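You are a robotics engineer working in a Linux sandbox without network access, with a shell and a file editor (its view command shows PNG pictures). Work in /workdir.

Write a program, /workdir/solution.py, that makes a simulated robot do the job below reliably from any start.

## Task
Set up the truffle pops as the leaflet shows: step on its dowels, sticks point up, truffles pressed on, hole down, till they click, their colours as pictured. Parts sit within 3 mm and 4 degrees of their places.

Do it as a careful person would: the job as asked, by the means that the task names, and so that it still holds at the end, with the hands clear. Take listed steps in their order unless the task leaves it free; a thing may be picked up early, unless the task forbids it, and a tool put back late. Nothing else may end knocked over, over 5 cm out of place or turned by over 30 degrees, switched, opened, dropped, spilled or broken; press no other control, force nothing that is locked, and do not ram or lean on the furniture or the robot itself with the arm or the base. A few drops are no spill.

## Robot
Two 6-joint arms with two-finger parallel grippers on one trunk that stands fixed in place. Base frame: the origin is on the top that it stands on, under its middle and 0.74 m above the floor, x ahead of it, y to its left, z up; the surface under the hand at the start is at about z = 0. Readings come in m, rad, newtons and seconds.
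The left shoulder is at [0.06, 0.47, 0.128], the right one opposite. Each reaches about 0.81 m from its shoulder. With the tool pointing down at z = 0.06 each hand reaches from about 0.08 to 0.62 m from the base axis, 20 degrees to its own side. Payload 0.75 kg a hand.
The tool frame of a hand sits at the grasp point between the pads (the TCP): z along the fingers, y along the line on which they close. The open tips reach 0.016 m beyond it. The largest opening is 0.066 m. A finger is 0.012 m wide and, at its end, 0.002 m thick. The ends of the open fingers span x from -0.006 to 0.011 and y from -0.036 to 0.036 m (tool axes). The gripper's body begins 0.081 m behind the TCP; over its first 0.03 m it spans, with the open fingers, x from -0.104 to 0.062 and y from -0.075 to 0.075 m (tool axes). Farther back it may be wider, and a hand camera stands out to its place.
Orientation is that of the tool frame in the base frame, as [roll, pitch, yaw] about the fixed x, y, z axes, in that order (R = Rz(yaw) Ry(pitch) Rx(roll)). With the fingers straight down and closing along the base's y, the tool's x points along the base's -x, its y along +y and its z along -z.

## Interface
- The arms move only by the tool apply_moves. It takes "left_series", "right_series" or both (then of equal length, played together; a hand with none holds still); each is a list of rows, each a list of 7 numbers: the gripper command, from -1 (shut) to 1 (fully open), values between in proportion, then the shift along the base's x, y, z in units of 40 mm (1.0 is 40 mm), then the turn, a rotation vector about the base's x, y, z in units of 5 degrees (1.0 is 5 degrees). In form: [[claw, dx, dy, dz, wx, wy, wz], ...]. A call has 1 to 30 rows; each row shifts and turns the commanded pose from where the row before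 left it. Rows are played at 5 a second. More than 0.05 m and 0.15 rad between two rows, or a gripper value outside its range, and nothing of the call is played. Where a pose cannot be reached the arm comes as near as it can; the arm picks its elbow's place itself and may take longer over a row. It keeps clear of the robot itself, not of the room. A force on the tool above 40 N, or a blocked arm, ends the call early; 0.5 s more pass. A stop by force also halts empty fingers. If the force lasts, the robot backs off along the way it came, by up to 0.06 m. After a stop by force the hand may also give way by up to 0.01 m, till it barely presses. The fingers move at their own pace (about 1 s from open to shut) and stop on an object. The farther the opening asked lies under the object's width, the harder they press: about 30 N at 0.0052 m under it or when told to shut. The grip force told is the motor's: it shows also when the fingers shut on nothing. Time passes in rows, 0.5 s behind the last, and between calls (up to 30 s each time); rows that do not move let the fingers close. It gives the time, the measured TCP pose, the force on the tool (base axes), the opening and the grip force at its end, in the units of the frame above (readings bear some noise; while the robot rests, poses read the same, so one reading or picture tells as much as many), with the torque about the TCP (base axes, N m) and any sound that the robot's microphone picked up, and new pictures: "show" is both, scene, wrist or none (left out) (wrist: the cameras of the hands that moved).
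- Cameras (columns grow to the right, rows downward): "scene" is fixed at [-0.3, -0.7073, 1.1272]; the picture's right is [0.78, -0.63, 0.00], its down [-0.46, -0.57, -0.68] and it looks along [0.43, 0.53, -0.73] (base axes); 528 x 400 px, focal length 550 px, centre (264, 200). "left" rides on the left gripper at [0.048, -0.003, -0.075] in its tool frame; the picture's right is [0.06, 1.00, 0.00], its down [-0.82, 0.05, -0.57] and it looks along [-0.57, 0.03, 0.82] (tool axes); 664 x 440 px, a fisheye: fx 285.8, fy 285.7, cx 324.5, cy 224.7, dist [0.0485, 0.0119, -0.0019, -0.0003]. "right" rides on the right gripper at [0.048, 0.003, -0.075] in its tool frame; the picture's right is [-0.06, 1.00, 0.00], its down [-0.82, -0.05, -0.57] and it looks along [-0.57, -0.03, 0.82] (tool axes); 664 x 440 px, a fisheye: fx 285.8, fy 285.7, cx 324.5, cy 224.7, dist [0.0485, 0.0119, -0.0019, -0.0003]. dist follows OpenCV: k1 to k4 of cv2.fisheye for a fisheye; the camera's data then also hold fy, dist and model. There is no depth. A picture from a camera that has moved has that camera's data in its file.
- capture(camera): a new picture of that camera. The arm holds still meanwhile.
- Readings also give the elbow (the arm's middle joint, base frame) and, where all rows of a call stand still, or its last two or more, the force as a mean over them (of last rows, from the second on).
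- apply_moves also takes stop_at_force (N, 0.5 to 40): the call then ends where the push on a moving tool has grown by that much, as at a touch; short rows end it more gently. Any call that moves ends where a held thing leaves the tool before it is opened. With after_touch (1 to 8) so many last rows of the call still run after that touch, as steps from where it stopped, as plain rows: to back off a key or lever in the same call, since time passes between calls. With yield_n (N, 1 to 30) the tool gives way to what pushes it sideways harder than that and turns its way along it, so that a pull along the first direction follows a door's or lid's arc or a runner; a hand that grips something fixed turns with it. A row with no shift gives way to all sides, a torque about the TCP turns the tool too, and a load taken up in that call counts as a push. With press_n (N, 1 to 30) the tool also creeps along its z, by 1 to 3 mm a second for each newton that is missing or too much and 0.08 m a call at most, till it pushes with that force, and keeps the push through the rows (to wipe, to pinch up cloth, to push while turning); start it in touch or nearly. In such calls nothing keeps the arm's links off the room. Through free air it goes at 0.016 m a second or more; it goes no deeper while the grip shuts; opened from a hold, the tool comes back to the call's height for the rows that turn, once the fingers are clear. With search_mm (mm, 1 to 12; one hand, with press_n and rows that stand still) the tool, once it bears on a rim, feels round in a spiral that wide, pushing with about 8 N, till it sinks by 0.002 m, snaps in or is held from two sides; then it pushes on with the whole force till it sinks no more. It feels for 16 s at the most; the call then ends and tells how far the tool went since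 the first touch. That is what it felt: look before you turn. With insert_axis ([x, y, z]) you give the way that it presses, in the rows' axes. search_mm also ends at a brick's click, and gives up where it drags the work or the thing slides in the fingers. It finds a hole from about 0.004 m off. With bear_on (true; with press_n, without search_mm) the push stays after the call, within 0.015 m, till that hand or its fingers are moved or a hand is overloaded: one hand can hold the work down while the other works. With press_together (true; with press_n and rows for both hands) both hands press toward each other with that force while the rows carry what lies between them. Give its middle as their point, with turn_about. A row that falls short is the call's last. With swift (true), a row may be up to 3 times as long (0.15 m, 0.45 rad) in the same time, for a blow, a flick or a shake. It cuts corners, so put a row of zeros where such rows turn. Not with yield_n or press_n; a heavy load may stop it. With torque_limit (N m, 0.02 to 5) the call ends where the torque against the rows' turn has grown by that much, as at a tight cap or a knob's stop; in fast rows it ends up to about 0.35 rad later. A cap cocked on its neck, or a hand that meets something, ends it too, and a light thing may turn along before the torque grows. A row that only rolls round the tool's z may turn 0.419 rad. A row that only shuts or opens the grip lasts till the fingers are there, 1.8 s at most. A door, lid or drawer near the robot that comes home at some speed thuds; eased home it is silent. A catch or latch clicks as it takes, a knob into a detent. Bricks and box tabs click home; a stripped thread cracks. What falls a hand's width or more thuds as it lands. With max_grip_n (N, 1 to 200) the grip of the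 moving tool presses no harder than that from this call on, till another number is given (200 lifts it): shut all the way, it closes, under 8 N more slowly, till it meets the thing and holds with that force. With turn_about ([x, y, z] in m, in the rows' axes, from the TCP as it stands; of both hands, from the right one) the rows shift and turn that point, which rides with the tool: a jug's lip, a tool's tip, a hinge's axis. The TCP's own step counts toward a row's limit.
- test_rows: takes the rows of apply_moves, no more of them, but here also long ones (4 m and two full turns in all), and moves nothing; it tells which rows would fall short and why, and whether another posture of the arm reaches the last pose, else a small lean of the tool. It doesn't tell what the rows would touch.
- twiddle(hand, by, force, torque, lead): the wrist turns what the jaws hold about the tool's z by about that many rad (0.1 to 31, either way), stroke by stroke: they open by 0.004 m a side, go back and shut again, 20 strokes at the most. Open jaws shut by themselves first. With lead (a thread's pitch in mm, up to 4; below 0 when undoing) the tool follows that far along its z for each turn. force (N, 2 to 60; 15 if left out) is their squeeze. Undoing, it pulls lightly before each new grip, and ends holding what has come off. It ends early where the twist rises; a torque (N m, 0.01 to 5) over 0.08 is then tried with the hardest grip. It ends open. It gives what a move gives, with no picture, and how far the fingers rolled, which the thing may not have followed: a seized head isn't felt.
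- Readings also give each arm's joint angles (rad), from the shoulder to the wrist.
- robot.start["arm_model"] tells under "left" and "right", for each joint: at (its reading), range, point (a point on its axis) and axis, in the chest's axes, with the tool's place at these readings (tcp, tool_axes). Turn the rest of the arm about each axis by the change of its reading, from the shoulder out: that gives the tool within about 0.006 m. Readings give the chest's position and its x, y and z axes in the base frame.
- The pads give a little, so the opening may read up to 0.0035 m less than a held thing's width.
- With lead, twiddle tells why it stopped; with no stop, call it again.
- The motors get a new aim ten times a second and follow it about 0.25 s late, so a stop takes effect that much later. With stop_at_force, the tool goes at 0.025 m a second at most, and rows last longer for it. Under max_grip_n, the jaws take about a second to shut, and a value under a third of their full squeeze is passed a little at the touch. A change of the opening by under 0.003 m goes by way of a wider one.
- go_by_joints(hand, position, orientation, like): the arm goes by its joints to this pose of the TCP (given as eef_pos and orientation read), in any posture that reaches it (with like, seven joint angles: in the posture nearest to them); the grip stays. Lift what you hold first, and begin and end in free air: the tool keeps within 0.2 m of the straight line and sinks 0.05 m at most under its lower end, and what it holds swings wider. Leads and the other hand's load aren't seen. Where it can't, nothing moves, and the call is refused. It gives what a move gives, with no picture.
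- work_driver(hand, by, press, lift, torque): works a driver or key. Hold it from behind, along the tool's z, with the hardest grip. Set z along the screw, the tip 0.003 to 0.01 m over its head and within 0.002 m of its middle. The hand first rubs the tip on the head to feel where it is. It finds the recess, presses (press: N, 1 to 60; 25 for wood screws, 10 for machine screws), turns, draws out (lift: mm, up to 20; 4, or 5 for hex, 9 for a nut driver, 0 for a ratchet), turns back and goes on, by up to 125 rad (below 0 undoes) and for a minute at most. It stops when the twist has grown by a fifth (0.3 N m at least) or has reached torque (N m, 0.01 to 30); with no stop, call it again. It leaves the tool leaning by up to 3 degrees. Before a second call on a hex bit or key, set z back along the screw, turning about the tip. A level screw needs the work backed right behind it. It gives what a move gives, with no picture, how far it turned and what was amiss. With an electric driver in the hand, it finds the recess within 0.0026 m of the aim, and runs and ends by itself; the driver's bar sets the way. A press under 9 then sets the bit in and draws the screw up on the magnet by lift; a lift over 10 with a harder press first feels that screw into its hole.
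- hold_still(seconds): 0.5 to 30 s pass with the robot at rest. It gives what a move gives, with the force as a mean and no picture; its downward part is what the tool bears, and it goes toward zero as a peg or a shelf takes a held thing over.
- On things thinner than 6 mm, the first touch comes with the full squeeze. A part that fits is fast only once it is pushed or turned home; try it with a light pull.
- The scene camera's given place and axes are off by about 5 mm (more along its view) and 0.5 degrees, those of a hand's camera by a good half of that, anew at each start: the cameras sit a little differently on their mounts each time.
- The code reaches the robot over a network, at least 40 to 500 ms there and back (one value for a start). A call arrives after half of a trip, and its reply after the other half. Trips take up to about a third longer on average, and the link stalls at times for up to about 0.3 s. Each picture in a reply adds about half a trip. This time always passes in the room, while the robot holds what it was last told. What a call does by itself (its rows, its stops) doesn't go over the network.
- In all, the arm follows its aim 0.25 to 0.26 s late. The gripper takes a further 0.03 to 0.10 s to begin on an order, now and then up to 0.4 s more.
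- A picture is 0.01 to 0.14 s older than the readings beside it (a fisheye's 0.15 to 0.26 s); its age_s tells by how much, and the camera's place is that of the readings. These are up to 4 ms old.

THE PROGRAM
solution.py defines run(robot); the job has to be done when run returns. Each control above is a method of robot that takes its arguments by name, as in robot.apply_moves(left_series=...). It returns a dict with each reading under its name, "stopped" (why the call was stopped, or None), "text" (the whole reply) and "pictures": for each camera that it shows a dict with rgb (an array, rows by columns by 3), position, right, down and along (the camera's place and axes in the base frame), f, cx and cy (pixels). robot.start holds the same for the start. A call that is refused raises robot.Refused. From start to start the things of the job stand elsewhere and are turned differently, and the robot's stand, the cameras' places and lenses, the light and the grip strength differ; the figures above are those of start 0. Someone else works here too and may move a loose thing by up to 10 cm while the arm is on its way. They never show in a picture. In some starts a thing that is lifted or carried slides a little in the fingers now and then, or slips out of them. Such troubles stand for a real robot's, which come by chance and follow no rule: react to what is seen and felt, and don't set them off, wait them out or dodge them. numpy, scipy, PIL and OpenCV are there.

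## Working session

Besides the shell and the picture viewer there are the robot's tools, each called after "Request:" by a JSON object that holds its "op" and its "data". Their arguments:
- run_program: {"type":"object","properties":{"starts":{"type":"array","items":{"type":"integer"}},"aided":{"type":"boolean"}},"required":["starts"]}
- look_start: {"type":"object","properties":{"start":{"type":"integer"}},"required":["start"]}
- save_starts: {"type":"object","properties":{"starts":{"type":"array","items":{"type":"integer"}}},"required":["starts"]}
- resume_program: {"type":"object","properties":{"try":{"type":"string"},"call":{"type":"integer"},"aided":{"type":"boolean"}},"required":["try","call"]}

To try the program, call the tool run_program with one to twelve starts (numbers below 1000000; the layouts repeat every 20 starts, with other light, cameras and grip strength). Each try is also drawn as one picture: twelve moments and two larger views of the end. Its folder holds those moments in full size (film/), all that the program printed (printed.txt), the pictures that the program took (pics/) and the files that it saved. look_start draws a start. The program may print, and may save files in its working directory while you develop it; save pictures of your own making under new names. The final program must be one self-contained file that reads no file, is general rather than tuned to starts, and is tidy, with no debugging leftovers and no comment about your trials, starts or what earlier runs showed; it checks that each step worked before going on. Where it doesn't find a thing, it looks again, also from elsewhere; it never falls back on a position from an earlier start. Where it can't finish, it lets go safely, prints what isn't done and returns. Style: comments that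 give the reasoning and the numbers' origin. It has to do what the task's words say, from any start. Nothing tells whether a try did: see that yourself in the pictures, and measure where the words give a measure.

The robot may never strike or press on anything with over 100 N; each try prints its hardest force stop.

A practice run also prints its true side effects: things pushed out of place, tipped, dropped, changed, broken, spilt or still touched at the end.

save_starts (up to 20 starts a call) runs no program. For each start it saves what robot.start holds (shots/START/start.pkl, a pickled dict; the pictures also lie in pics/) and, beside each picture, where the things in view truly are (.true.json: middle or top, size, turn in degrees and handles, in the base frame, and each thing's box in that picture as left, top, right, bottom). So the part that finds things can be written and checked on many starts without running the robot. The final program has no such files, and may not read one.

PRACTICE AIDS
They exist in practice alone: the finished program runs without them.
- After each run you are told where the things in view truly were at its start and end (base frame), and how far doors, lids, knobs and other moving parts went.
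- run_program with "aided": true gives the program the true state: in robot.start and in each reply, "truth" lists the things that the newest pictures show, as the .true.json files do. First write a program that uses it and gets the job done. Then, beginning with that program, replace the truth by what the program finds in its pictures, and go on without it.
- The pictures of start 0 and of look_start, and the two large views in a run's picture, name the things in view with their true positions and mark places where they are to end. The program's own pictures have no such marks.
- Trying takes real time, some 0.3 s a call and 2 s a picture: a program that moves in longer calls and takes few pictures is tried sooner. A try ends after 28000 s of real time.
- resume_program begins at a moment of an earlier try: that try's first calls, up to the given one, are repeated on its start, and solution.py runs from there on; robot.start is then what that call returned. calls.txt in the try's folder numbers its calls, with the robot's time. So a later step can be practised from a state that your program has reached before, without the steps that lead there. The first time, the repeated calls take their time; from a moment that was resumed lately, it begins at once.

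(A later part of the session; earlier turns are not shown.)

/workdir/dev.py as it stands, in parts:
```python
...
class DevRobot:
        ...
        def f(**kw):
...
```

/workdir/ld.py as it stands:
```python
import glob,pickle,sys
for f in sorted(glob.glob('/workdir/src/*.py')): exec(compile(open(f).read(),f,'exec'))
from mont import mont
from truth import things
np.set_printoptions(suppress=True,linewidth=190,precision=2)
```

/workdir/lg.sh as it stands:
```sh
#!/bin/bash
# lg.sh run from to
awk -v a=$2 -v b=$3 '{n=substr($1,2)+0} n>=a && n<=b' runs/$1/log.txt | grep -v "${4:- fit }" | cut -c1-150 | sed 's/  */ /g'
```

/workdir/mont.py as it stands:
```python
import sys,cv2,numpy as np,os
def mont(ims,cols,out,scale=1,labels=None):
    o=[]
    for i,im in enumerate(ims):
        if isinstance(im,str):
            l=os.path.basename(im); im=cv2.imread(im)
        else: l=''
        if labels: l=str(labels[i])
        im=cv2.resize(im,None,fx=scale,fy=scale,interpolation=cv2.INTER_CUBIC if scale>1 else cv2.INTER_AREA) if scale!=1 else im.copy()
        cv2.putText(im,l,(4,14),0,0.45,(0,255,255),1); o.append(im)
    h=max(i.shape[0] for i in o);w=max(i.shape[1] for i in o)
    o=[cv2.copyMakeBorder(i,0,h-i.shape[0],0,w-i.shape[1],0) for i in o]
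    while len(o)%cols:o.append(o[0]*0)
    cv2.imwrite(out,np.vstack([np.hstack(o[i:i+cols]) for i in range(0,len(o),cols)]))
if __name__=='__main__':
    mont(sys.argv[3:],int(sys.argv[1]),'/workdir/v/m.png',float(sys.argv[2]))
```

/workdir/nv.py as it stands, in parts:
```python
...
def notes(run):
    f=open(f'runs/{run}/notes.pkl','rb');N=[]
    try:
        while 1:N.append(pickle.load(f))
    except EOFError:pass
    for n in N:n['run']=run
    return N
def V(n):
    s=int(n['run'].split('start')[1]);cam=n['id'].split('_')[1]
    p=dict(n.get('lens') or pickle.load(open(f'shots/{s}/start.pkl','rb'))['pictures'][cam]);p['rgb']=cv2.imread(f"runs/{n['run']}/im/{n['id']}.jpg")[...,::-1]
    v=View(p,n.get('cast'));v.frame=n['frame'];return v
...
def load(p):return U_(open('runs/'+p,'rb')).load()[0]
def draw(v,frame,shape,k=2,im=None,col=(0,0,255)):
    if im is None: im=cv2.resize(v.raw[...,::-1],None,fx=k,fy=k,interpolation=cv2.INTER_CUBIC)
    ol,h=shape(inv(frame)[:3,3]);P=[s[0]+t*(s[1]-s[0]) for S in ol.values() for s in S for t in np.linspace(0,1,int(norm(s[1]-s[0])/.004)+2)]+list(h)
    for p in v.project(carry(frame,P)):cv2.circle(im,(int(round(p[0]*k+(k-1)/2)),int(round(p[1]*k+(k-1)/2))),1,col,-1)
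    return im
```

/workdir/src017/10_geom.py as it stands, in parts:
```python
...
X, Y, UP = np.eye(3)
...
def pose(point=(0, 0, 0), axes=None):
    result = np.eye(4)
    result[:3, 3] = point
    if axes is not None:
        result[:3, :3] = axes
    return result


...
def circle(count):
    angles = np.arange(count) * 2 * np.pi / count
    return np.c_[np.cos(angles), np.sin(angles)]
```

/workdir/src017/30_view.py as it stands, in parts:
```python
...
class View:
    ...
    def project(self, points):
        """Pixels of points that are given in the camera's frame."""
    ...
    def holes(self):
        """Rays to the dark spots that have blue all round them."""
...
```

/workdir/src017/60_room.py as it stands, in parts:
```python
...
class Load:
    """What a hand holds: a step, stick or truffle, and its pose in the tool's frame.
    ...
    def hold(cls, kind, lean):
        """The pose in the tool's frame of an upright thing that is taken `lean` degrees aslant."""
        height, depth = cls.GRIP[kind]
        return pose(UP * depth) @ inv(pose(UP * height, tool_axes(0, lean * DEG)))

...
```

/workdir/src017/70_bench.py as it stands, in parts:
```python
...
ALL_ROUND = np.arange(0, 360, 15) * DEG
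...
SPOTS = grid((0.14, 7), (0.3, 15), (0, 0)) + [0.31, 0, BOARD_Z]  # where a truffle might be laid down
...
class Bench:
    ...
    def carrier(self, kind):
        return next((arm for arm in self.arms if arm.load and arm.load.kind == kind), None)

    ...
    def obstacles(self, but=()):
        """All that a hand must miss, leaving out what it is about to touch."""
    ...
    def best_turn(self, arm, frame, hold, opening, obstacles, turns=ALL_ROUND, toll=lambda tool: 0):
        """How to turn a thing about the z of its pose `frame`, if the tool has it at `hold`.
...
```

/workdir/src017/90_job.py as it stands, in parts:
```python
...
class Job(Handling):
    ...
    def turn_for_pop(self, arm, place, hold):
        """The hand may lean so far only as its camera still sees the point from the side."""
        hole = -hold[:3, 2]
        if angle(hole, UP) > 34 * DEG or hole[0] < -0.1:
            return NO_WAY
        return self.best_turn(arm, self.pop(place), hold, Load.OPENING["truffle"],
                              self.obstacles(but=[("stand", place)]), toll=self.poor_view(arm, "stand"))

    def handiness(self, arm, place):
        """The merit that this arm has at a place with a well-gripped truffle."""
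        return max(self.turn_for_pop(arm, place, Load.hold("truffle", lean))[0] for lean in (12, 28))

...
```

```bash
cd /workdir && sed -n 1,259p src/30_view.py; cat vl.py
```

```text
# ---------------------------------------------------------------------------
# Pictures
# ---------------------------------------------------------------------------


def sample(image, pixels):
    """Bilinear values of an image at (column, row) places."""
    if image.ndim == 3:
        return np.stack([sample(image[..., i], pixels) for i in range(3)], axis=-1)
    pixels = np.asarray(pixels)
    return ndimage.map_coordinates(image, [pixels[..., 1], pixels[..., 0]], order=1, mode="nearest")


class View:
    """One picture with its lens, and the edges and holes found in it."""

    def __init__(self, picture, cast=None):
        self.focal = np.array([picture["f"], picture.get("fy", picture["f"])])
        self.centre = np.array([picture["cx"], picture["cy"]])
        self.dist = picture.get("dist")
        axes = np.c_[picture["right"], picture["down"], picture["along"]]
        self.frame = pose(picture["position"], turn(turn_of(axes)))
        self.raw = np.asarray(picture["rgb"])
        self.size = np.array(self.raw.shape[1::-1])
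        self.cast, self.white = self._balance(cast)
        self.rgb = self.raw.astype(np.float32) / np.exp(self.cast)
        self.soft = cv2.GaussianBlur(self.rgb, (0, 0), 1.1)
        self.light = self.soft.mean(axis=2)
        red, green, blue = np.moveaxis(self.soft, 2, 0)
        # Colour differences are nil on board, tray, counter and their shadows. Being linear in
        # the pixel values, they keep an edge in place however blurred the picture is.
        self.shade = {"blue": (green + blue) / 2 - red, "wood": red - blue, "tan": green - blue,
                      "warm": red - (green + blue) / 2, "dark": -self.light}
        self._found = {}

    def _balance(self, cast):
        """The colour cast, unless known, and the level of white: board, counter and wall are grey."""
        pixels = cv2.blur(self.raw.astype(np.float32), (5, 5))[::4, ::4].reshape(-1, 3) + 1
        pixels = pixels[(pixels.min(axis=1) > 50) & (pixels.max(axis=1) < 250)]
        tint = np.log(pixels / pixels[:, 1:2])
        if cast is None:
            cast = np.zeros(3, np.float32)
            for spread in (0.25, 0.08, 0.08, 0.08):
                grey = np.abs(tint - cast).max(axis=1) < spread
                cast = np.median(tint[grey], axis=0) if grey.any() else cast
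        grey = np.abs(tint - cast).max(axis=1) < 0.08
        return cast, np.percentile(pixels[grey if grey.sum() > 500 else slice(None), 1], 85)

    def _bent(self, theta):
        return 1 + sum(k * theta ** (2 * i + 2) for i, k in enumerate(self.dist))

    def project(self, points):
        """Pixels of points that are given in the camera's frame."""
        points = np.asarray(points, float)
        if self.dist is None:
            return points[..., :2] / np.maximum(points[..., 2:], 1e-6) * self.focal + self.centre
        theta = np.arctan2(norm(points[..., :2], axis=-1), points[..., 2])[..., None]
        theta = np.minimum(theta, 1.5)
        return unit(points[..., :2]) * theta * self._bent(theta) * self.focal + self.centre

    def rays(self, pixels):
        """Unit rays of pixels, in the camera's frame."""
        flat = (np.asarray(pixels, float) - self.centre) / self.focal
        radius = norm(flat, axis=-1, keepdims=True)
        theta = np.arctan(radius)
        if self.dist is not None:
            for _ in range(8):
                theta = radius / self._bent(theta)
        return np.concatenate([unit(flat) * np.sin(theta), np.cos(theta)], axis=-1)

    def pixels(self, points):
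        """Pixels of points that are given in the base frame."""
        return self.project(carry(inv(self.frame), points))

    def shows(self, pixels, margin=3):
        inside = np.all((pixels >= margin) & (pixels < self.size - margin), axis=-1)
        return inside & (norm(pixels - self.centre, axis=-1) < 325 - margin)  # the fisheye's rim

    def clear(self, pixels):
        """Whether these pixels lie in the picture and off the black fingers."""
        if "fingers" not in self._found:
            black = cv2.erode(np.uint8(self.soft.max(axis=2) < 0.24 * self.white), np.ones((13, 13)))
            self._found["fingers"] = cv2.dilate(black, np.ones((25, 25)))
        return self.shows(pixels, 8) & (sample(self._found["fingers"], pixels) == 0)

    def tint(self, kind):
        """A colour difference as a share of the brightness."""
        if ("tint", kind) not in self._found:
            self._found["tint", kind] = self.shade[kind] / (self.light + 10)
        return self._found["tint", kind]

    def grey(self, pixels):
        """Whether these pixels lie well inside something pale and colourless, such as the board."""
        if "grey" not in self._found:
            colour = np.maximum(np.abs(self.tint("warm")), np.abs(self.tint("tan")))
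            self._found["grey"] = cv2.erode(np.uint8((colour < 0.08) & (self.light > 0.36 * self.white)), np.ones((5, 5)))
        return self.shows(pixels) & (sample(self._found["grey"], pixels) > 0)

    def roughness(self):
        """How fast the brightness changes, as a share of white for each pixel."""
        return np.hypot(*np.gradient(self.light)) / self.white

    def edges(self, kind):
        """Subpixel outline points of one kind of thing: their rays, and the way to its inside."""
        if kind not in self._found:
            slope = np.dstack([cv2.Sobel(self.shade[kind], -1, 1, 0),
                               cv2.Sobel(self.shade[kind], -1, 0, 1)]) / 8
            steep = np.hypot(slope[..., 0], slope[..., 1])
            rows, columns = np.nonzero(steep > (4.0 if kind == "dark" else 1.8))  # over the grain
            places, inward = np.c_[columns, rows].astype(float), unit(slope[rows, columns])
            before, here, after = (sample(steep, places + k * inward) for k in (-1, 0, 1))
            crest = (here > before) & (here >= after) & self.shows(places, 5)
            shift = 0.5 * (before - after) / np.minimum(before - 2 * here + after, -1e-6)
            places, inward = (places + inward * shift[:, None])[crest], inward[crest]
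            inner, outer = places + 3 * inward, places - 4 * inward
            if kind == "dark":
                keep = sample(self.light, inner) < 0.4 * self.white
            else:
                # An edge against something black is a finger's outline, not the thing's. Only
                # truffles are seen against the deep shadow under the hand.
                keep = sample(self.light, outer) > (0.08 if kind == "warm" else 0.25) * self.white
                keep &= sample(self.tint(kind), inner) > 0.12
                outside = sample(self.tint(kind), outer)
                keep &= np.abs(outside) < 0.09 if kind == "blue" else outside < 0.16
            rays = self.rays(places[keep])
            self._found[kind] = rays, unit(self.rays((places + inward)[keep]) - rays)
        return self._found[kind]

    def holes(self):
        """Rays to the dark spots that have blue all round them."""
        if "holes" not in self._found:
            green = cv2.GaussianBlur(self.rgb[..., 1], (0, 0), 0.7)
            depth = 1 - green / (cv2.morphologyEx(green, cv2.MORPH_CLOSE, np.ones((45, 45))) + 1)
            _, _, boxes, middles = cv2.connectedComponentsWithStats((depth > 0.4).astype(np.uint8))
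            spots = []
            for (left, top, width, height, area), middle in zip(boxes[1:], middles[1:]):
                half = np.array([width, height]) / 2
                ring = middle + circle(16) * (half + 4)
                if area < 4 or half.max() > 25 or not self.shows(ring, 1).all():
                    continue
                if sample(self.tint("blue"), ring).min() < 0.1 or sample(depth, ring).max() > 0.3:
                    continue
                if sample(self.tint("blue"), middle + circle(16) * half).min() < -0.05:
                    continue  # the shaded side of a dowel
                rows, columns = np.mgrid[top - 3:top + height + 3, left - 3:left + width + 3]
                grid = np.c_[columns.ravel(), rows.ravel()]
                darkness = 1 - sample(green, grid) / np.median(sample(green, ring))
                weight = np.clip(darkness - 0.15, 1e-6, 0.25)
                spots.append(weight @ grid / weight.sum())
            self._found["holes"] = self.rays(np.reshape(spots, (-1, 2)))
        return self._found["holes"]


class Fit:
    """The pose of a shape before a camera, refined from a guess against edges and holes.

    `shape(eye)` gives the outline as seen from `eye` in the shape's own frame: a dict from kind
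    of edge to line segments, and the middles of its holes. `spread` is the guess's covariance.
    """

    EDGE_WEIGHT = 0.5   # per pixel: neighbouring edge points err alike, so each counts little
    HOLE_WEIGHT = 2.5

    def __init__(self, view, shape, guess, spread, reach):
        self.view, self.guess = view, guess
        prior = inv(spread)
        self.change = np.zeros(6)
        gates = [reach]
        while gates[-1] > 1.5:
            gates.append(max(1.5, gates[-1] * 0.65))
        for gate in gates + [1.5]:
            misses, weight = self._match(shape, gate)
            for _ in range(2):
                miss = misses(self.change)
                slope = np.stack([misses(self.change + d) - miss for d in np.eye(6) * 1e-6], 1) * 1e6
                trust = (weight * 1.5 / gate) ** 2 / (1 + (miss / (0.4 * gate)) ** 2)
                stiffness = prior + slope.T @ (slope * trust[:, None])
                self.change -= np.linalg.solve(stiffness, prior @ self.change + slope.T @ (trust * miss))
        self.pose = guess @ nudge(self.change)
        self.spread = inv(stiffness)
        self.surprise = float(np.sqrt(self.change @ prior @ self.change))

    def _match(self, shape, gate):
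        """Pair what is seen with the shape's nearest parts, up to `gate` pixels away."""
        focal = self.view.focal[0]
        frame = self.guess @ nudge(self.change)
        outlines, holes = shape(inv(frame)[:3, 3])
        lines = []
        for kind, segments in outlines.items():
            if len(segments) == 0:
                continue
            rays, inward = self.view.edges(kind)
            start, end = np.moveaxis(unit(carry(frame, segments)), 1, 0)
            normals = unit(np.cross(start, end))
            alongside = (rays @ np.cross(normals, start).T > 0.006) & (rays @ np.cross(end, normals).T > 0.006)
            gap = np.where(alongside & (inward @ normals.T > 0.9), np.abs(rays @ normals.T) * focal, np.inf)
            near = gap.min(axis=1) < gate
            lines.append((rays[near], segments, gap.argmin(axis=1)[near]))
        spots = self.view.holes() if len(holes) else np.zeros((0, 3))
        holes = np.reshape(holes, (-1, 3))[:len(spots) and None]
        if len(spots):
            gap = norm(unit(carry(frame, holes))[:, None] - spots, axis=2) * focal
            nearest = gap.argmin(axis=1)
            near = (gap.min(axis=1) < gate + 1) & (gap.argmin(axis=0)[nearest] == np.arange(len(holes)))
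            holes, spots = holes[near], spots[nearest[near]]
        self.support = np.concatenate([np.bincount(which, minlength=len(s)) for _, s, which in lines])
        self.edge_count, self.hole_count = int(self.support.sum()), len(holes)

        def misses(change):
            moved = self.guess @ nudge(change)
            parts = []
            for rays, segments, which in lines:
                ends = carry(moved, segments)
                parts.append(np.sum(rays * unit(np.cross(ends[:, 0], ends[:, 1]))[which], axis=1))
            return np.concatenate(parts + [(unit(carry(moved, holes)) - spots).ravel()]) * focal

        return misses, np.repeat([self.EDGE_WEIGHT, self.HOLE_WEIGHT], [self.edge_count, 3 * len(holes)])


def facing(segments, eye, inside):
    """Order each segment's ends so that the point `inside` lies on its normal's side."""
    segments = np.array(segments, float)
    wrong = np.cross(segments[:, 0] - eye, segments[:, 1] - eye) @ (inside - eye) < 0
    segments[wrong] = segments[wrong, ::-1]
    return segments


def block_bounds(size, top=(0, 0, 0)):
    return np.array([[-0.5, -0.5, -1], [0.5, 0.5, 0]]) * size + top


def block_outline(bounds, eye):
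    """The edges of a block between a face that is seen and one that isn't."""
    seen = [eye < bounds[0], eye > bounds[1]]
    segments = []
    for axis, side_b, side_c in itertools.product(range(3), (0, 1), (0, 1)):
        b, c = (axis + 1) % 3, (axis + 2) % 3
        if seen[side_b][b] != seen[side_c][c]:
            ends = bounds.copy()
            ends[:, b], ends[:, c] = bounds[side_b, b], bounds[side_c, c]
            segments.append(ends)
    return facing(segments or [bounds], eye, bounds.mean(axis=0))


def beside(segments, bounds, eye):
    """Those pieces of the segments that are seen neither behind nor against a block."""
    cuts = [np.linspace(start, end, int(norm(end - start) / 0.02) + 2) for start, end in segments]
    pieces = np.concatenate([np.stack([points[:-1], points[1:]], axis=1) for points in cuts])
    passes = (bounds[:, None] - eye) / (pieces.mean(axis=1) - eye + 1e-9)
    return pieces[passes.min(axis=0).max(axis=1) > passes.max(axis=0).min(axis=1) + 1e-3]


def rod_outline(start, end, radius, eye):
    """The two long edges of a round rod."""
    ends = np.array([start, end])
    side = radius * unit(np.cross(ends[1] - ends[0], eye - ends[0]))
    return facing([ends + side, ends - side], eye, ends.mean(axis=0))

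from nv import *
run=sys.argv[1];ids=[int(a) for a in sys.argv[2:]]
O=[]
for n in notes(run):
    if n['tag']=='load' and int(n['id'][:4]) in ids:
        v=V(n);mk=[]
        for T,c in((n['T'],(0,0,255)),(n['T0'],(0,255,0))):
            if n['kind']=='stick':mk.append((v.project(carry(T,[[0,0,0],[0,0,.1],[0,.004,0],[0,-.004,0],[0,.004,.1],[0,-.004,.1]])),c))
            else:mk.append((v.project(T[:3,3]+np.c_[circle(24)*.0162,np.zeros(24)]@turn_between(UP,T[:3,3]).T),c))
        o=crop(v,(325,190),110,2.2,mk);cv2.putText(o,n['id'],(3,14),0,.5,(0,255,255));O.append(o[:,90:-90] if n['kind']=='stick' else o)
cv2.imwrite('v/m.png',np.hstack(O))
```

```bash
cd /workdir && cat > a1.py <<'EOF'
from nv import *
from mont import mont
N=[n for n in notes('017_start33') if n['tag']=='load']
ims=[]
for n in N[:2]+N[4:6]:
    v=V(n);im=draw(v,n['T0'],step_shape,k=1,col=(0,255,0));im=draw(v,n['T'],step_shape,k=1,im=im)
    for p in v.project(v.holes()): cv2.circle(im,tuple(int(x) for x in p),6,(255,0,255),1)
    ims.append(im);print(n['id'])
mont(ims,2,'v/m.png')
EOF
python3 a1.py
```

```text
0026_right
0028_right
0032_right
0033_right
```

View /workdir/v/m.png

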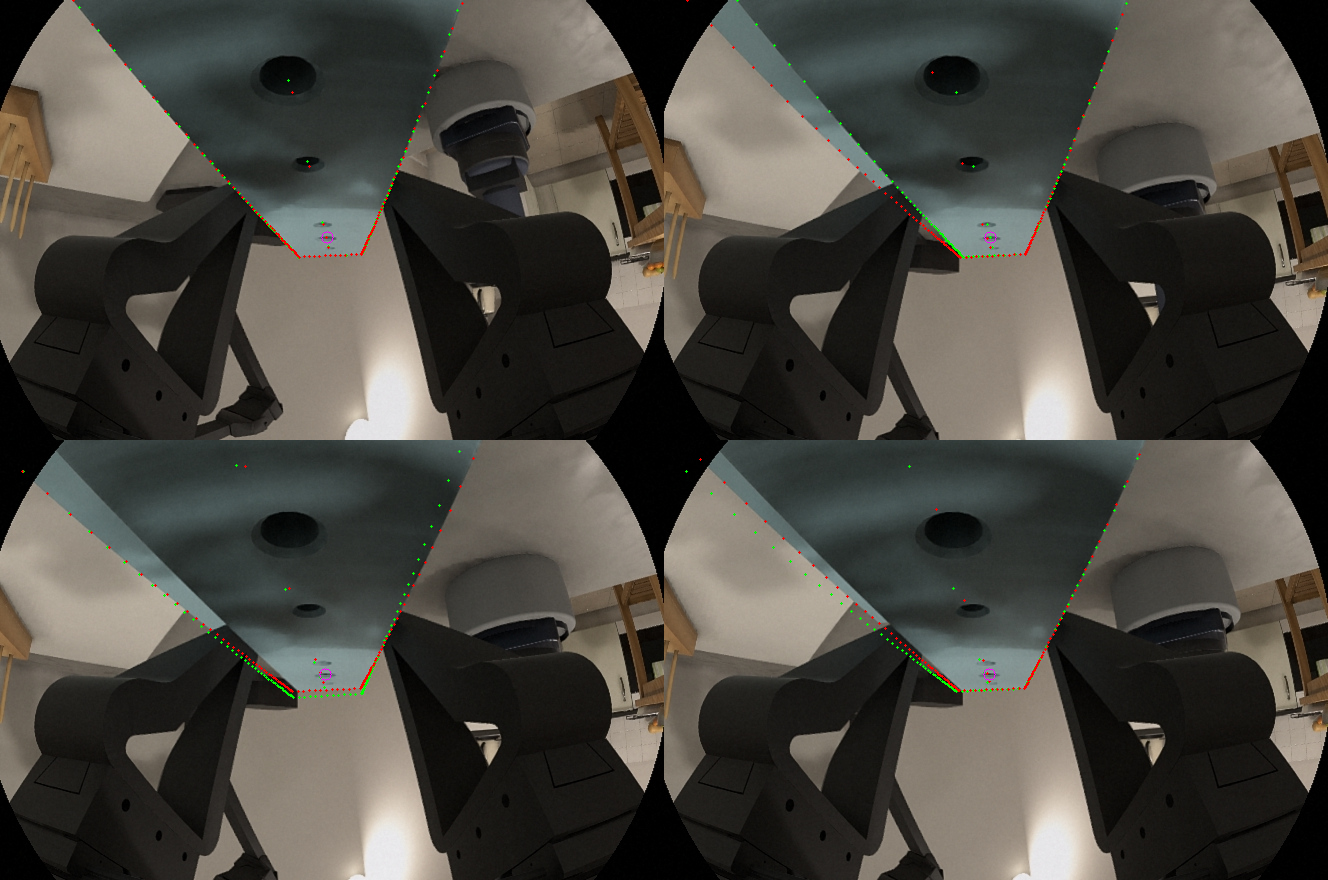

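```bash
cd /workdir && cat src/20_chain.py | sed -n 1,62p; cat mc.py; for r in runs/01[567]_start*; do echo "$(basename $r) $(grep -c 'MISSED step' $r/log.txt) $(grep -m1 'grip step' $r/log.txt | cut -d' ' -f7- | sed 's/  */ /g')"; done
```

```text
# ---------------------------------------------------------------------------
# An arm's joints
# ---------------------------------------------------------------------------


class Chain:
    """Waist, shoulder, elbow and a three-joint wrist, with the lengths of the arm model."""

    FLANGE = turn(Y * np.pi / 2)  # the fingers point along the last link
    BEND = 2.1  # the wrist's end at 2.2 rad, less its error

    def __init__(self, model, chest):
        points = np.array(model["point"]) + chest
        self.shoulder = points[1]
        self.upper, self.fore = norm(points[3] - points[1]), norm(points[5] - points[3])
        self.hand = norm(np.add(model["tcp"], chest) - points[5])

    def forward(self, joints):
        """The tool's pose, and its shift and turn for each rad of each joint."""
        axes, point, hinges, places = np.eye(3), self.shoulder, [], []
        links = (0, self.upper, self.fore, 0, 0, self.hand)
        for value, hinge, link in zip(joints, (UP, Y, Y, X, Y, X), links):
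            hinges.append(axes @ hinge)
            places.append(point)
            axes = axes @ turn(hinge * value)
            point = point + axes[:, 0] * link
        jacobian = np.c_[np.cross(hinges, point - np.array(places)), hinges].T
        return pose(point, axes @ self.FLANGE), jacobian

    def to_wrist(self, tool):
        return tool[:3, 3] - self.hand * tool[:3, 2] - self.shoulder

    def joints(self, tool):
        """The joint angles for a pose, elbow up and wrist bent downward."""
        wrist = self.to_wrist(tool)
        cosine = (wrist @ wrist - self.upper ** 2 - self.fore ** 2) / (2 * self.upper * self.fore)
        waist, elbow = heading(wrist), np.arccos(np.clip(cosine, -1, 1))
        lift = -np.arctan2(wrist[2], norm(wrist[:2]))
        lift -= np.arctan2(self.fore * np.sin(elbow), self.upper + self.fore * np.cos(elbow))
        rest = (turn(UP * waist) @ turn(Y * (lift + elbow))).T @ tool[:3, :3] @ self.FLANGE.T
        return np.array([waist, lift, elbow, np.arctan2(rest[1, 0], -rest[2, 0]),
                         np.arccos(np.clip(rest[0, 0], -1, 1)), np.arctan2(rest[0, 1], rest[0, 2])])

    def swing(self, start, end):
        """Poses some 3 cm apart on the way between two, when each joint turns evenly."""
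        first, last = self.joints(start), self.joints(end)
        count = int(np.abs((last - first) / [0.06, 0.06, 0.08, 0.1, 0.1, 0.1]).max()) + 2
        return [self.forward(joints)[0] for joints in np.linspace(first, last, count)]

    def spare(self, tool):
        """How far a pose lies inside the arm's range, in m; a joint's rad counts as 0.1 m.

        A straight elbow or wrist is left out too: there a tiny shift needs a big joint move.
        So are a hand close to its own upper arm and an elbow that swings out sideways past its
        shoulder, where a wall may stand.
        """
        waist, lift, elbow, roll, bend, spin = self.joints(tool)
        stretch = self.upper + self.fore - 0.012 - norm(self.to_wrist(tool))
        outward = self.upper * np.cos(lift) * np.sin(waist) * np.sign(self.shoulder[1])
        return min(stretch, 0.035 - outward, norm(self.to_wrist(tool)[:2]) - 0.14,
                   0.1 * min(2.6 - elbow, 1.7 - abs(roll), bend - 0.3, self.BEND - bend, 2.9 - abs(spin)))
from nv import *
import time,copy
G['say']=lambda *a:M.append(a[1]) if a[0]=='   merit' else None
rng=np.random.default_rng(0);what=sys.argv[1];tot=[0,0]
for run in sorted(glob.glob('runs/015_*'))+sorted(glob.glob('runs/013_*')):
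    ck=sorted(int(f.split('/')[-1][:-4]) for f in glob.glob(run+'/ck/*'))
    for c in ck:
        j=load(f'{run[5:]}/ck/{c}.pkl')
        if j.flavours and 'step' in j.blocks:break
    T=j.blocks[what].copy();k=0;o=[];M=[]
    for _ in range(200):
        d=level(rng.uniform(0,7))*rng.uniform(.04,.1);j.blocks[what]=pose(d)@T
        ob=j.obstacles(but=[what]+[(what,i) for i in range(8)]);ob=ob[ob[:,2]<.07];L=np.abs(carry(inv(j.blocks[what]),ob[:,:3]))[:,:2]-SIZE[what][:2]/2
        gap=(norm(np.maximum(L,0),axis=1)-ob[:,3]).min()
        if gap<.004:continue
        k+=1;tot[0]+=1
        try:j.plan_step()
        except Setback:tot[1]+=1;o.append(f'{mm(j.blocks[what][:2,3]).round()}g{gap*1e3:.0f}')
        if k==8:break
    print(run[-7:],mm(T[:2,3]).round(),k,*o,flush=True)
print(tot)
015_start23 0 step tries 1 miss [-0.4 0.9 -0.7] opening 0.0436
015_start24 0 step tries 3 miss [-1.2 -1.2 -1. ] opening 0.0437
015_start25 0 step tries 2 miss [-1.8 -1.5 -1.5] opening 0.0436
015_start26 1 step tries 1 miss [ 0.3 -0.9 1.5] opening 0.0434
015_start27 0 step tries 2 miss [-1.8 -0.5 -0.8] opening 0.0435
015_start28 0 step tries 1 miss [-0.1 0.6 -0.7] opening 0.0435
015_start29 2 step tries 1 miss [-1.6 1.3 -2.2] opening 0.0437
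015_start31 0 step tries 3 miss [-1.5 -0.1 -3.8] opening 0.0435
015_start32 3 step tries 3 miss [-1.8 -0.3 -0.7] opening 0.0436
015_start33 0 step tries 1 miss [-0.6 -0.9 0.1] opening 0.0434
015_start34 0 
015_start36 0 step tries 3 miss [-1.5 -0.4 -2.1] opening 0.0437
016_start40 0 step tries 1 miss [-1.4 0.1 -2.2] opening 0.0436
016_start41 3 step tries 3 miss [ 1.8 -2.6 0.3] opening 0.0436
016_start42 0 step tries 1 miss [0.2 1.1 0.2] opening 0.0435
016_start44 0 step tries 1 miss [-1.9 -0.7 1.3] opening 0.0437
016_start47 0 step tries 1 miss [-0.5 -1.5 -1.8] opening 0.0435
016_start51 0 step tries 1 miss [-0.6 -1.3 -1.1] opening 0.0435
017_start20 1 step tries 1 miss [-1.9 1.3 -2.1] opening 0.0435
017_start21 1 step tries 2 miss [-0.2 -1. -0.5] opening 0.0436
017_start22 0 step tries 1 miss [-0.4 0.5 -1.3] opening 0.0437
017_start25 0 step tries 2 miss [-1. -1.2 0. ] opening 0.0436
017_start28 0 step tries 1 miss [-1.4 0.6 0.3] opening 0.0435
017_start30 0 step tries 3 miss [-2.6 -0.4 -2.6] opening 0.0437
017_start33 4 step tries 1 miss [ 0.4 -0.6 -0.3] opening 0.0436
017_start34 0 step tries 2 miss [-1.5 0.3 -1.2] opening 0.0435
017_start35 0 step tries 2 miss [-0.9 -1.1 -2.2] opening 0.0436
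017_start37 0 step tries 1 miss [-1.4 -0.3 -1.1] opening 0.0436
017_start38 0 step tries 1 miss [-1.4 -0.7 -1.3] opening 0.0435
017_start39 0 step tries 1 miss [-0.6 -0.6 0. ] opening 0.0436
```

```bash
cd /workdir && grep -n -E "TRUFFLE|LAY|SETB|POP|hole off|laid" runs/017_start25/log.txt | tail -42 | cut -d: -f2- | cut -c1-130 | sed 's/  */ /g'
```

```text
[347 962] LAY [ 210. -220. 29.] tilt 0
[355 983] laid [ 211.6 -217.1 31.7] [ 0.1 -1. 10. ] None
[360 994] TRUFFLE right almond -> 6 lean 5
[370 1021] hole off [-1.1 -0.5 0.1] tilt 65
[370 1021] LAY [ 210. -220. 29.] tilt 0
[378 1044] laid [ 212. -215.3 31.6] [ 0.3 -0.4 13.1] None
[383 1053] TRUFFLE right almond -> 6 lean 5
[393 1080] hole off [ 0.2 -0.3 -0. ] tilt 65
[393 1080] LAY [ 210. -220. 29.] tilt 0
[401 1103] laid [ 211.4 -216.7 29.6] [-0.9 -1.3 12.1] None
[406 1112] TRUFFLE right almond -> 6 lean 5
[416 1140] hole off [-0.3 -1.2 0. ] tilt 66
[416 1140] LAY [ 210. -220. 29.] tilt 0
[424 1162] laid [ 211.5 -217.5 30.3] [-1.2 -1.8 13.1] None
[429 1171] TRUFFLE right almond -> 6 lean 5
[439 1199] hole off [ 1.7 -1.4 -0.1] tilt 66
[439 1199] LAY [ 210. -220. 29.] tilt 0
[447 1222] laid [ 211.7 -218. 31.3] [-1.1 -1. 11.5] None
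[452 1232] TRUFFLE right almond -> 6 lean 5
[463 1262] hole off [ 1.2 -1.1 -0.1] tilt 66
[463 1262] LAY [ 210. -220. 29.] tilt 0
[471 1284] laid [ 211.4 -216.7 31.8] [ 0.2 -0.8 11.3] None
[476 1294] TRUFFLE right almond -> 6 lean 5
[486 1322] hole off [ 1.1 -1.1 -0.1] tilt 66
[486 1322] LAY [ 210. -220. 29.] tilt 0
[494 1343] laid [ 210.8 -216.5 31.7] [-0.3 -1.5 11.2] None
[499 1354] TRUFFLE right almond -> 6 lean 5
[509 1382] hole off [ 0.3 -1.1 -0. ] tilt 66
[509 1382] LAY [ 210. -220. 29.] tilt 0
[517 1404] laid [ 211.7 -217.8 31.6] [-2. -2.6 15.4] None
[522 1414] TRUFFLE right almond -> 6 lean 5
[532 1442] hole off [ 1. -1.6 -0.1] tilt 66
[532 1442] LAY [ 210. -220. 29.] tilt 0
[540 1465] laid [ 211.4 -215.7 31.7] [-1.7 -2.1 14. ] None
[545 1474] TRUFFLE right almond -> 6 lean 5
[555 1502] hole off [ 1. -1.6 -0.1] tilt 67
[555 1502] LAY [ 210. -220. 29.] tilt 0
[563 1523] laid [ 211.3 -218. 31.4] [-2.3 -1.3 14.7] None
[568 1534] TRUFFLE right almond -> 6 lean 5
[578 1562] hole off [ 1.3 -0.8 -0.1] tilt 66
[578 1562] LAY [ 210. -220. 29.] tilt 0
[587 1585] laid [ 212.1 -216.8 30. ] [-2.8 -3.9 23.3] None
```

```bash
cd /workdir && ./lg.sh 017_start25 357 393 | cut -c1-140 | head -30; cat > a2.py <<'EOF'
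from nv import *
j=load('017_start25/ck/390.pkl') if 0 else None
import glob
ck=sorted(int(f.split('/')[-1][:-4]) for f in glob.glob('runs/017_start25/ck/*'));print(ck[-28:-20])
for c in ck:
    if c>383:
        j=load(f'017_start25/ck/{c}.pkl');break
arm=j.carrier('truffle');print(arm.hand,arm.load.frame.round(3))
print(j.turn_for_pop(arm,6,arm.load.frame)[0],[j.handiness(a,6) for a in j.arms])
for a in j.arms:print(a.hand,[round(1e3*j.turn_for_pop(a,6,Load.hold('truffle',l))[0],1) for l in (-5,0,3,5,7,12,20,28,33)])
EOF
python3 a2.py
```

```text
[358 990] lies None
[360 994] ball [ 211.2 -216.6 31.4] 0.183 1.0 dark 0.8 tilt 0 None
[360 994] merit -4.6
[360 994] TRUFFLE right almond -> 6 lean 5
[362 998] ball [ 211.4 -216.5 31.4] 0.147 1.0 dark 0.81 tilt 0 None
[363 1001] ball [ 211.7 -217. 31.1] 0.101 1.0 dark 0.79 tilt 0 None
[364 1003] ball [ 211.6 -217.1 31. ] 0.092 1.0 dark 0.8 tilt 0 None
[365 1005] grip truffle tries 1 miss [0.3 0. 0.5] opening 0.0307
[365 1005] ball [ 211.2 -217.2 31.2] 0.092 0.88 dark 0.86 tilt 0 None
[370 1021] hole left 0 0.88 0.3486322 None
[370 1021] hole off [-1.1 -0.5 0.1] tilt 65
[370 1021] LAY [ 210. -220. 29.] tilt 0
[378 1044] laid [ 212. -215.3 31.6] [ 0.3 -0.4 13.1] None
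[381 1049] lies None
[383 1053] ball [ 212.5 -215. 31.3] 0.182 1.0 dark 0.82 tilt 0 None
[383 1053] merit -4.6
[383 1053] TRUFFLE right almond -> 6 lean 5
[385 1057] ball [ 212.8 -215.2 31.5] 0.146 1.0 dark 0.82 tilt 0 None
[386 1060] ball [ 212.9 -214.7 31.1] 0.102 1.0 dark 0.8 tilt 0 None
[387 1062] ball [ 213. -215.5 31. ] 0.091 1.0 dark 0.83 tilt 0 None
[388 1064] grip truffle tries 1 miss [ 0.9 -0.6 0.4] opening 0.031
[388 1064] ball [ 211.8 -215.2 31.1] 0.091 0.83 dark 0.86 tilt 0 None
[393 1080] hole left 0 0.88 0.3573394 None
[393 1080] hole off [ 0.2 -0.3 -0. ] tilt 65
[393 1080] LAY [ 210. -220. 29.] tilt 0
[255, 264, 279, 288, 306, 317, 333, 344]
right [[-1.   -0.   -0.09  0.  ]
 [ 0.    1.   -0.    0.  ]
 [ 0.09 -0.   -1.    0.  ]
 [ 0.    0.    0.    1.  ]]
-inf [np.float64(0.006902827326237938), -inf]
left [-inf, -inf, -inf, -inf, np.float64(5.2), np.float64(5.1), np.float64(7.7), np.float64(6.9), np.float64(5.5)]
right [-inf, -inf, -inf, -inf, np.float64(-16.0), -inf, -inf, -inf, -inf]
```

```bash
cd /workdir && cat > a3.py <<'EOF'
from nv import *
import glob
from mont import mont
ims=[]
for run in sorted(glob.glob('runs/017_*')):
    ck=sorted(int(f.split('/')[-1][:-4]) for f in glob.glob(run+'/ck/*'))
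    for c in ck:
        j=load(f'{run[5:]}/ck/{c}.pkl')
        if len(j.filled['stand'])==8:break
    im=np.full((300,400,3),255,np.uint8);P=lambda p:(int(200-p[1]*400),int(290-p[0]*450))
    ob=j.obstacles()
    for o in ob: cv2.circle(im,P(o),max(1,int(o[3]*400)),(120,120,120),-1)
    room=KDTree(ob[:,:2]).query(SPOTS[:,:2])[0];n=0
    for s,f,r in zip(SPOTS,j.flat,room):
        both=r>.045 and abs(s[1])<.2 and all(max(j.best_turn(a,pose(s+UP*.015),Load.hold('truffle',l),.045,ob,ALL_ROUND[::2])[0] for l in (12,30))>0 for a in j.arms)
        n+=f and both
        cv2.circle(im,P(s),3 if f else 2,(0,0,255) if f and both else (0,160,0) if f else (255,0,0) if both else (220,220,220),-1)
    cv2.putText(im,f'{run[-2:]} {n}',(4,34),0,.5,(0,0,0));ims.append(im)
mont(ims,4,'v/m.png',.85)
EOF
python3 a3.py
```

```text
(no output)
```

View /workdir/v/m.png

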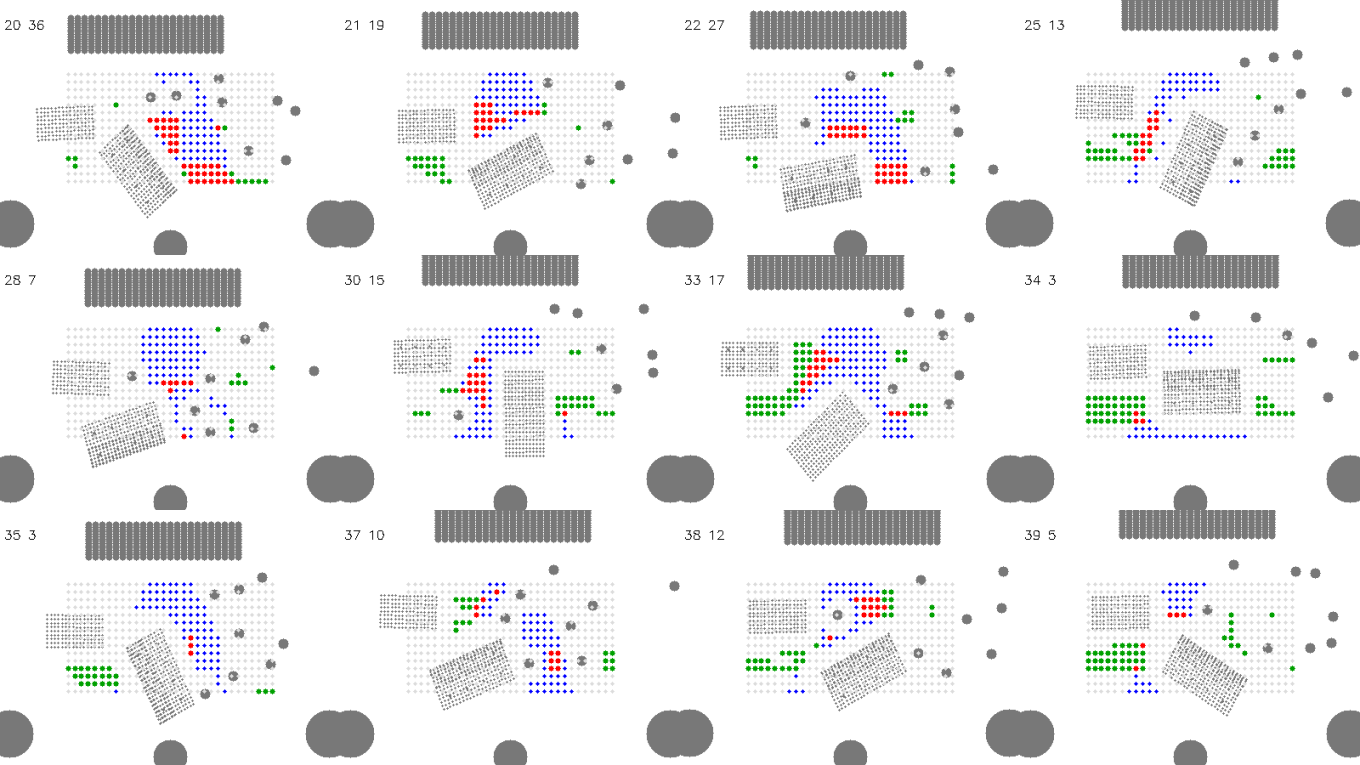

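```bash
cd /workdir && ./lg.sh 017_start39 470 604 | grep -v -E "settle|skin|ball" | cut -c1-140 | tail -50
```

```text
[561 1486] >> stops so far: 8, the hardest at 44 N
[562 1487] >> stops so far: 8, the hardest at 44 N
[563 1490] >> stops so far: 8, the hardest at 44 N
[564 1493] >> stops so far: 8, the hardest at 44 N
[565 1497] >> stops so far: 8, the hardest at 44 N
[566 1502] >> stops so far: 8, the hardest at 44 N
[566 1502] LAY [ 370. -240. 29.] tilt 41
[567 1508] >> stops so far: 8, the hardest at 44 N
[568 1512] >> stops so far: 8, the hardest at 44 N
[568 1512] load moved [2.1 3. 2.3] [-0.1 -2.1 5.5]
[569 1514] >> stops so far: 8, the hardest at 44 N
[570 1516] >> stops so far: 8, the hardest at 44 N
[571 1517] >> stops so far: 8, the hardest at 44 N
[572 1519] >> stops so far: 8, the hardest at 44 N
[573 1520] >> stops so far: 8, the hardest at 44 N
[574 1522] >> stops so far: 8, the hardest at 44 N
[575 1523] >> stops so far: 9, the hardest at 44 N | stopped in row 3 (right hand): the force on the tool passed its limit at 42 N (the read
[575 1523] SETBACK stopped in row 3 (right hand): the force on the tool passed its limit at 42 N (the readings are from after the stop); the
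[576 1524] >> stops so far: 9, the hardest at 44 N
[577 1527] >> stops so far: 9, the hardest at 44 N
[578 1530] >> stops so far: 9, the hardest at 44 N
[579 1530] >> stops so far: 9, the hardest at 44 N
[579 1530] LAY [ 370. -240. 29.] tilt 41
[580 1533] >> stops so far: 9, the hardest at 44 N
[581 1536] >> stops so far: 9, the hardest at 44 N
[582 1537] >> stops so far: 9, the hardest at 44 N
[583 1538] >> stops so far: 9, the hardest at 44 N
[584 1540] >> stops so far: 9, the hardest at 44 N
[585 1541] >> stops so far: 9, the hardest at 44 N
[586 1543] >> stops so far: 9, the hardest at 44 N
[587 1544] >> stops so far: 9, the hardest at 44 N
[588 1545] >> stops so far: 10, the hardest at 44 N | stopped in row 2 (right hand): the force on the tool passed its limit at 43 N (the rea
[589 1546] >> stops so far: 10, the hardest at 44 N
[590 1549] >> stops so far: 10, the hardest at 44 N
[591 1551] >> stops so far: 10, the hardest at 44 N
[592 1552] >> stops so far: 10, the hardest at 44 N
[592 1552] LAY [ 370. -240. 29.] tilt 41
[593 1555] >> stops so far: 10, the hardest at 44 N
[594 1557] >> stops so far: 10, the hardest at 44 N
[595 1559] >> stops so far: 10, the hardest at 44 N
[596 1560] >> stops so far: 10, the hardest at 44 N
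[597 1562] >> stops so far: 10, the hardest at 44 N
[598 1563] >> stops so far: 10, the hardest at 44 N
[599 1565] >> stops so far: 10, the hardest at 44 N
[600 1566] >> stops so far: 11, the hardest at 44 N | stopped in row 3 (right hand): the force on the tool passed its limit at 41 N (the rea
[601 1567] >> stops so far: 11, the hardest at 44 N
[602 1570] >> stops so far: 11, the hardest at 44 N
[603 1572] >> stops so far: 11, the hardest at 44 N
[604 1574] >> stops so far: 11, the hardest at 44 N
[604 1574] LAY [ 370. -240. 29.] tilt 41
```

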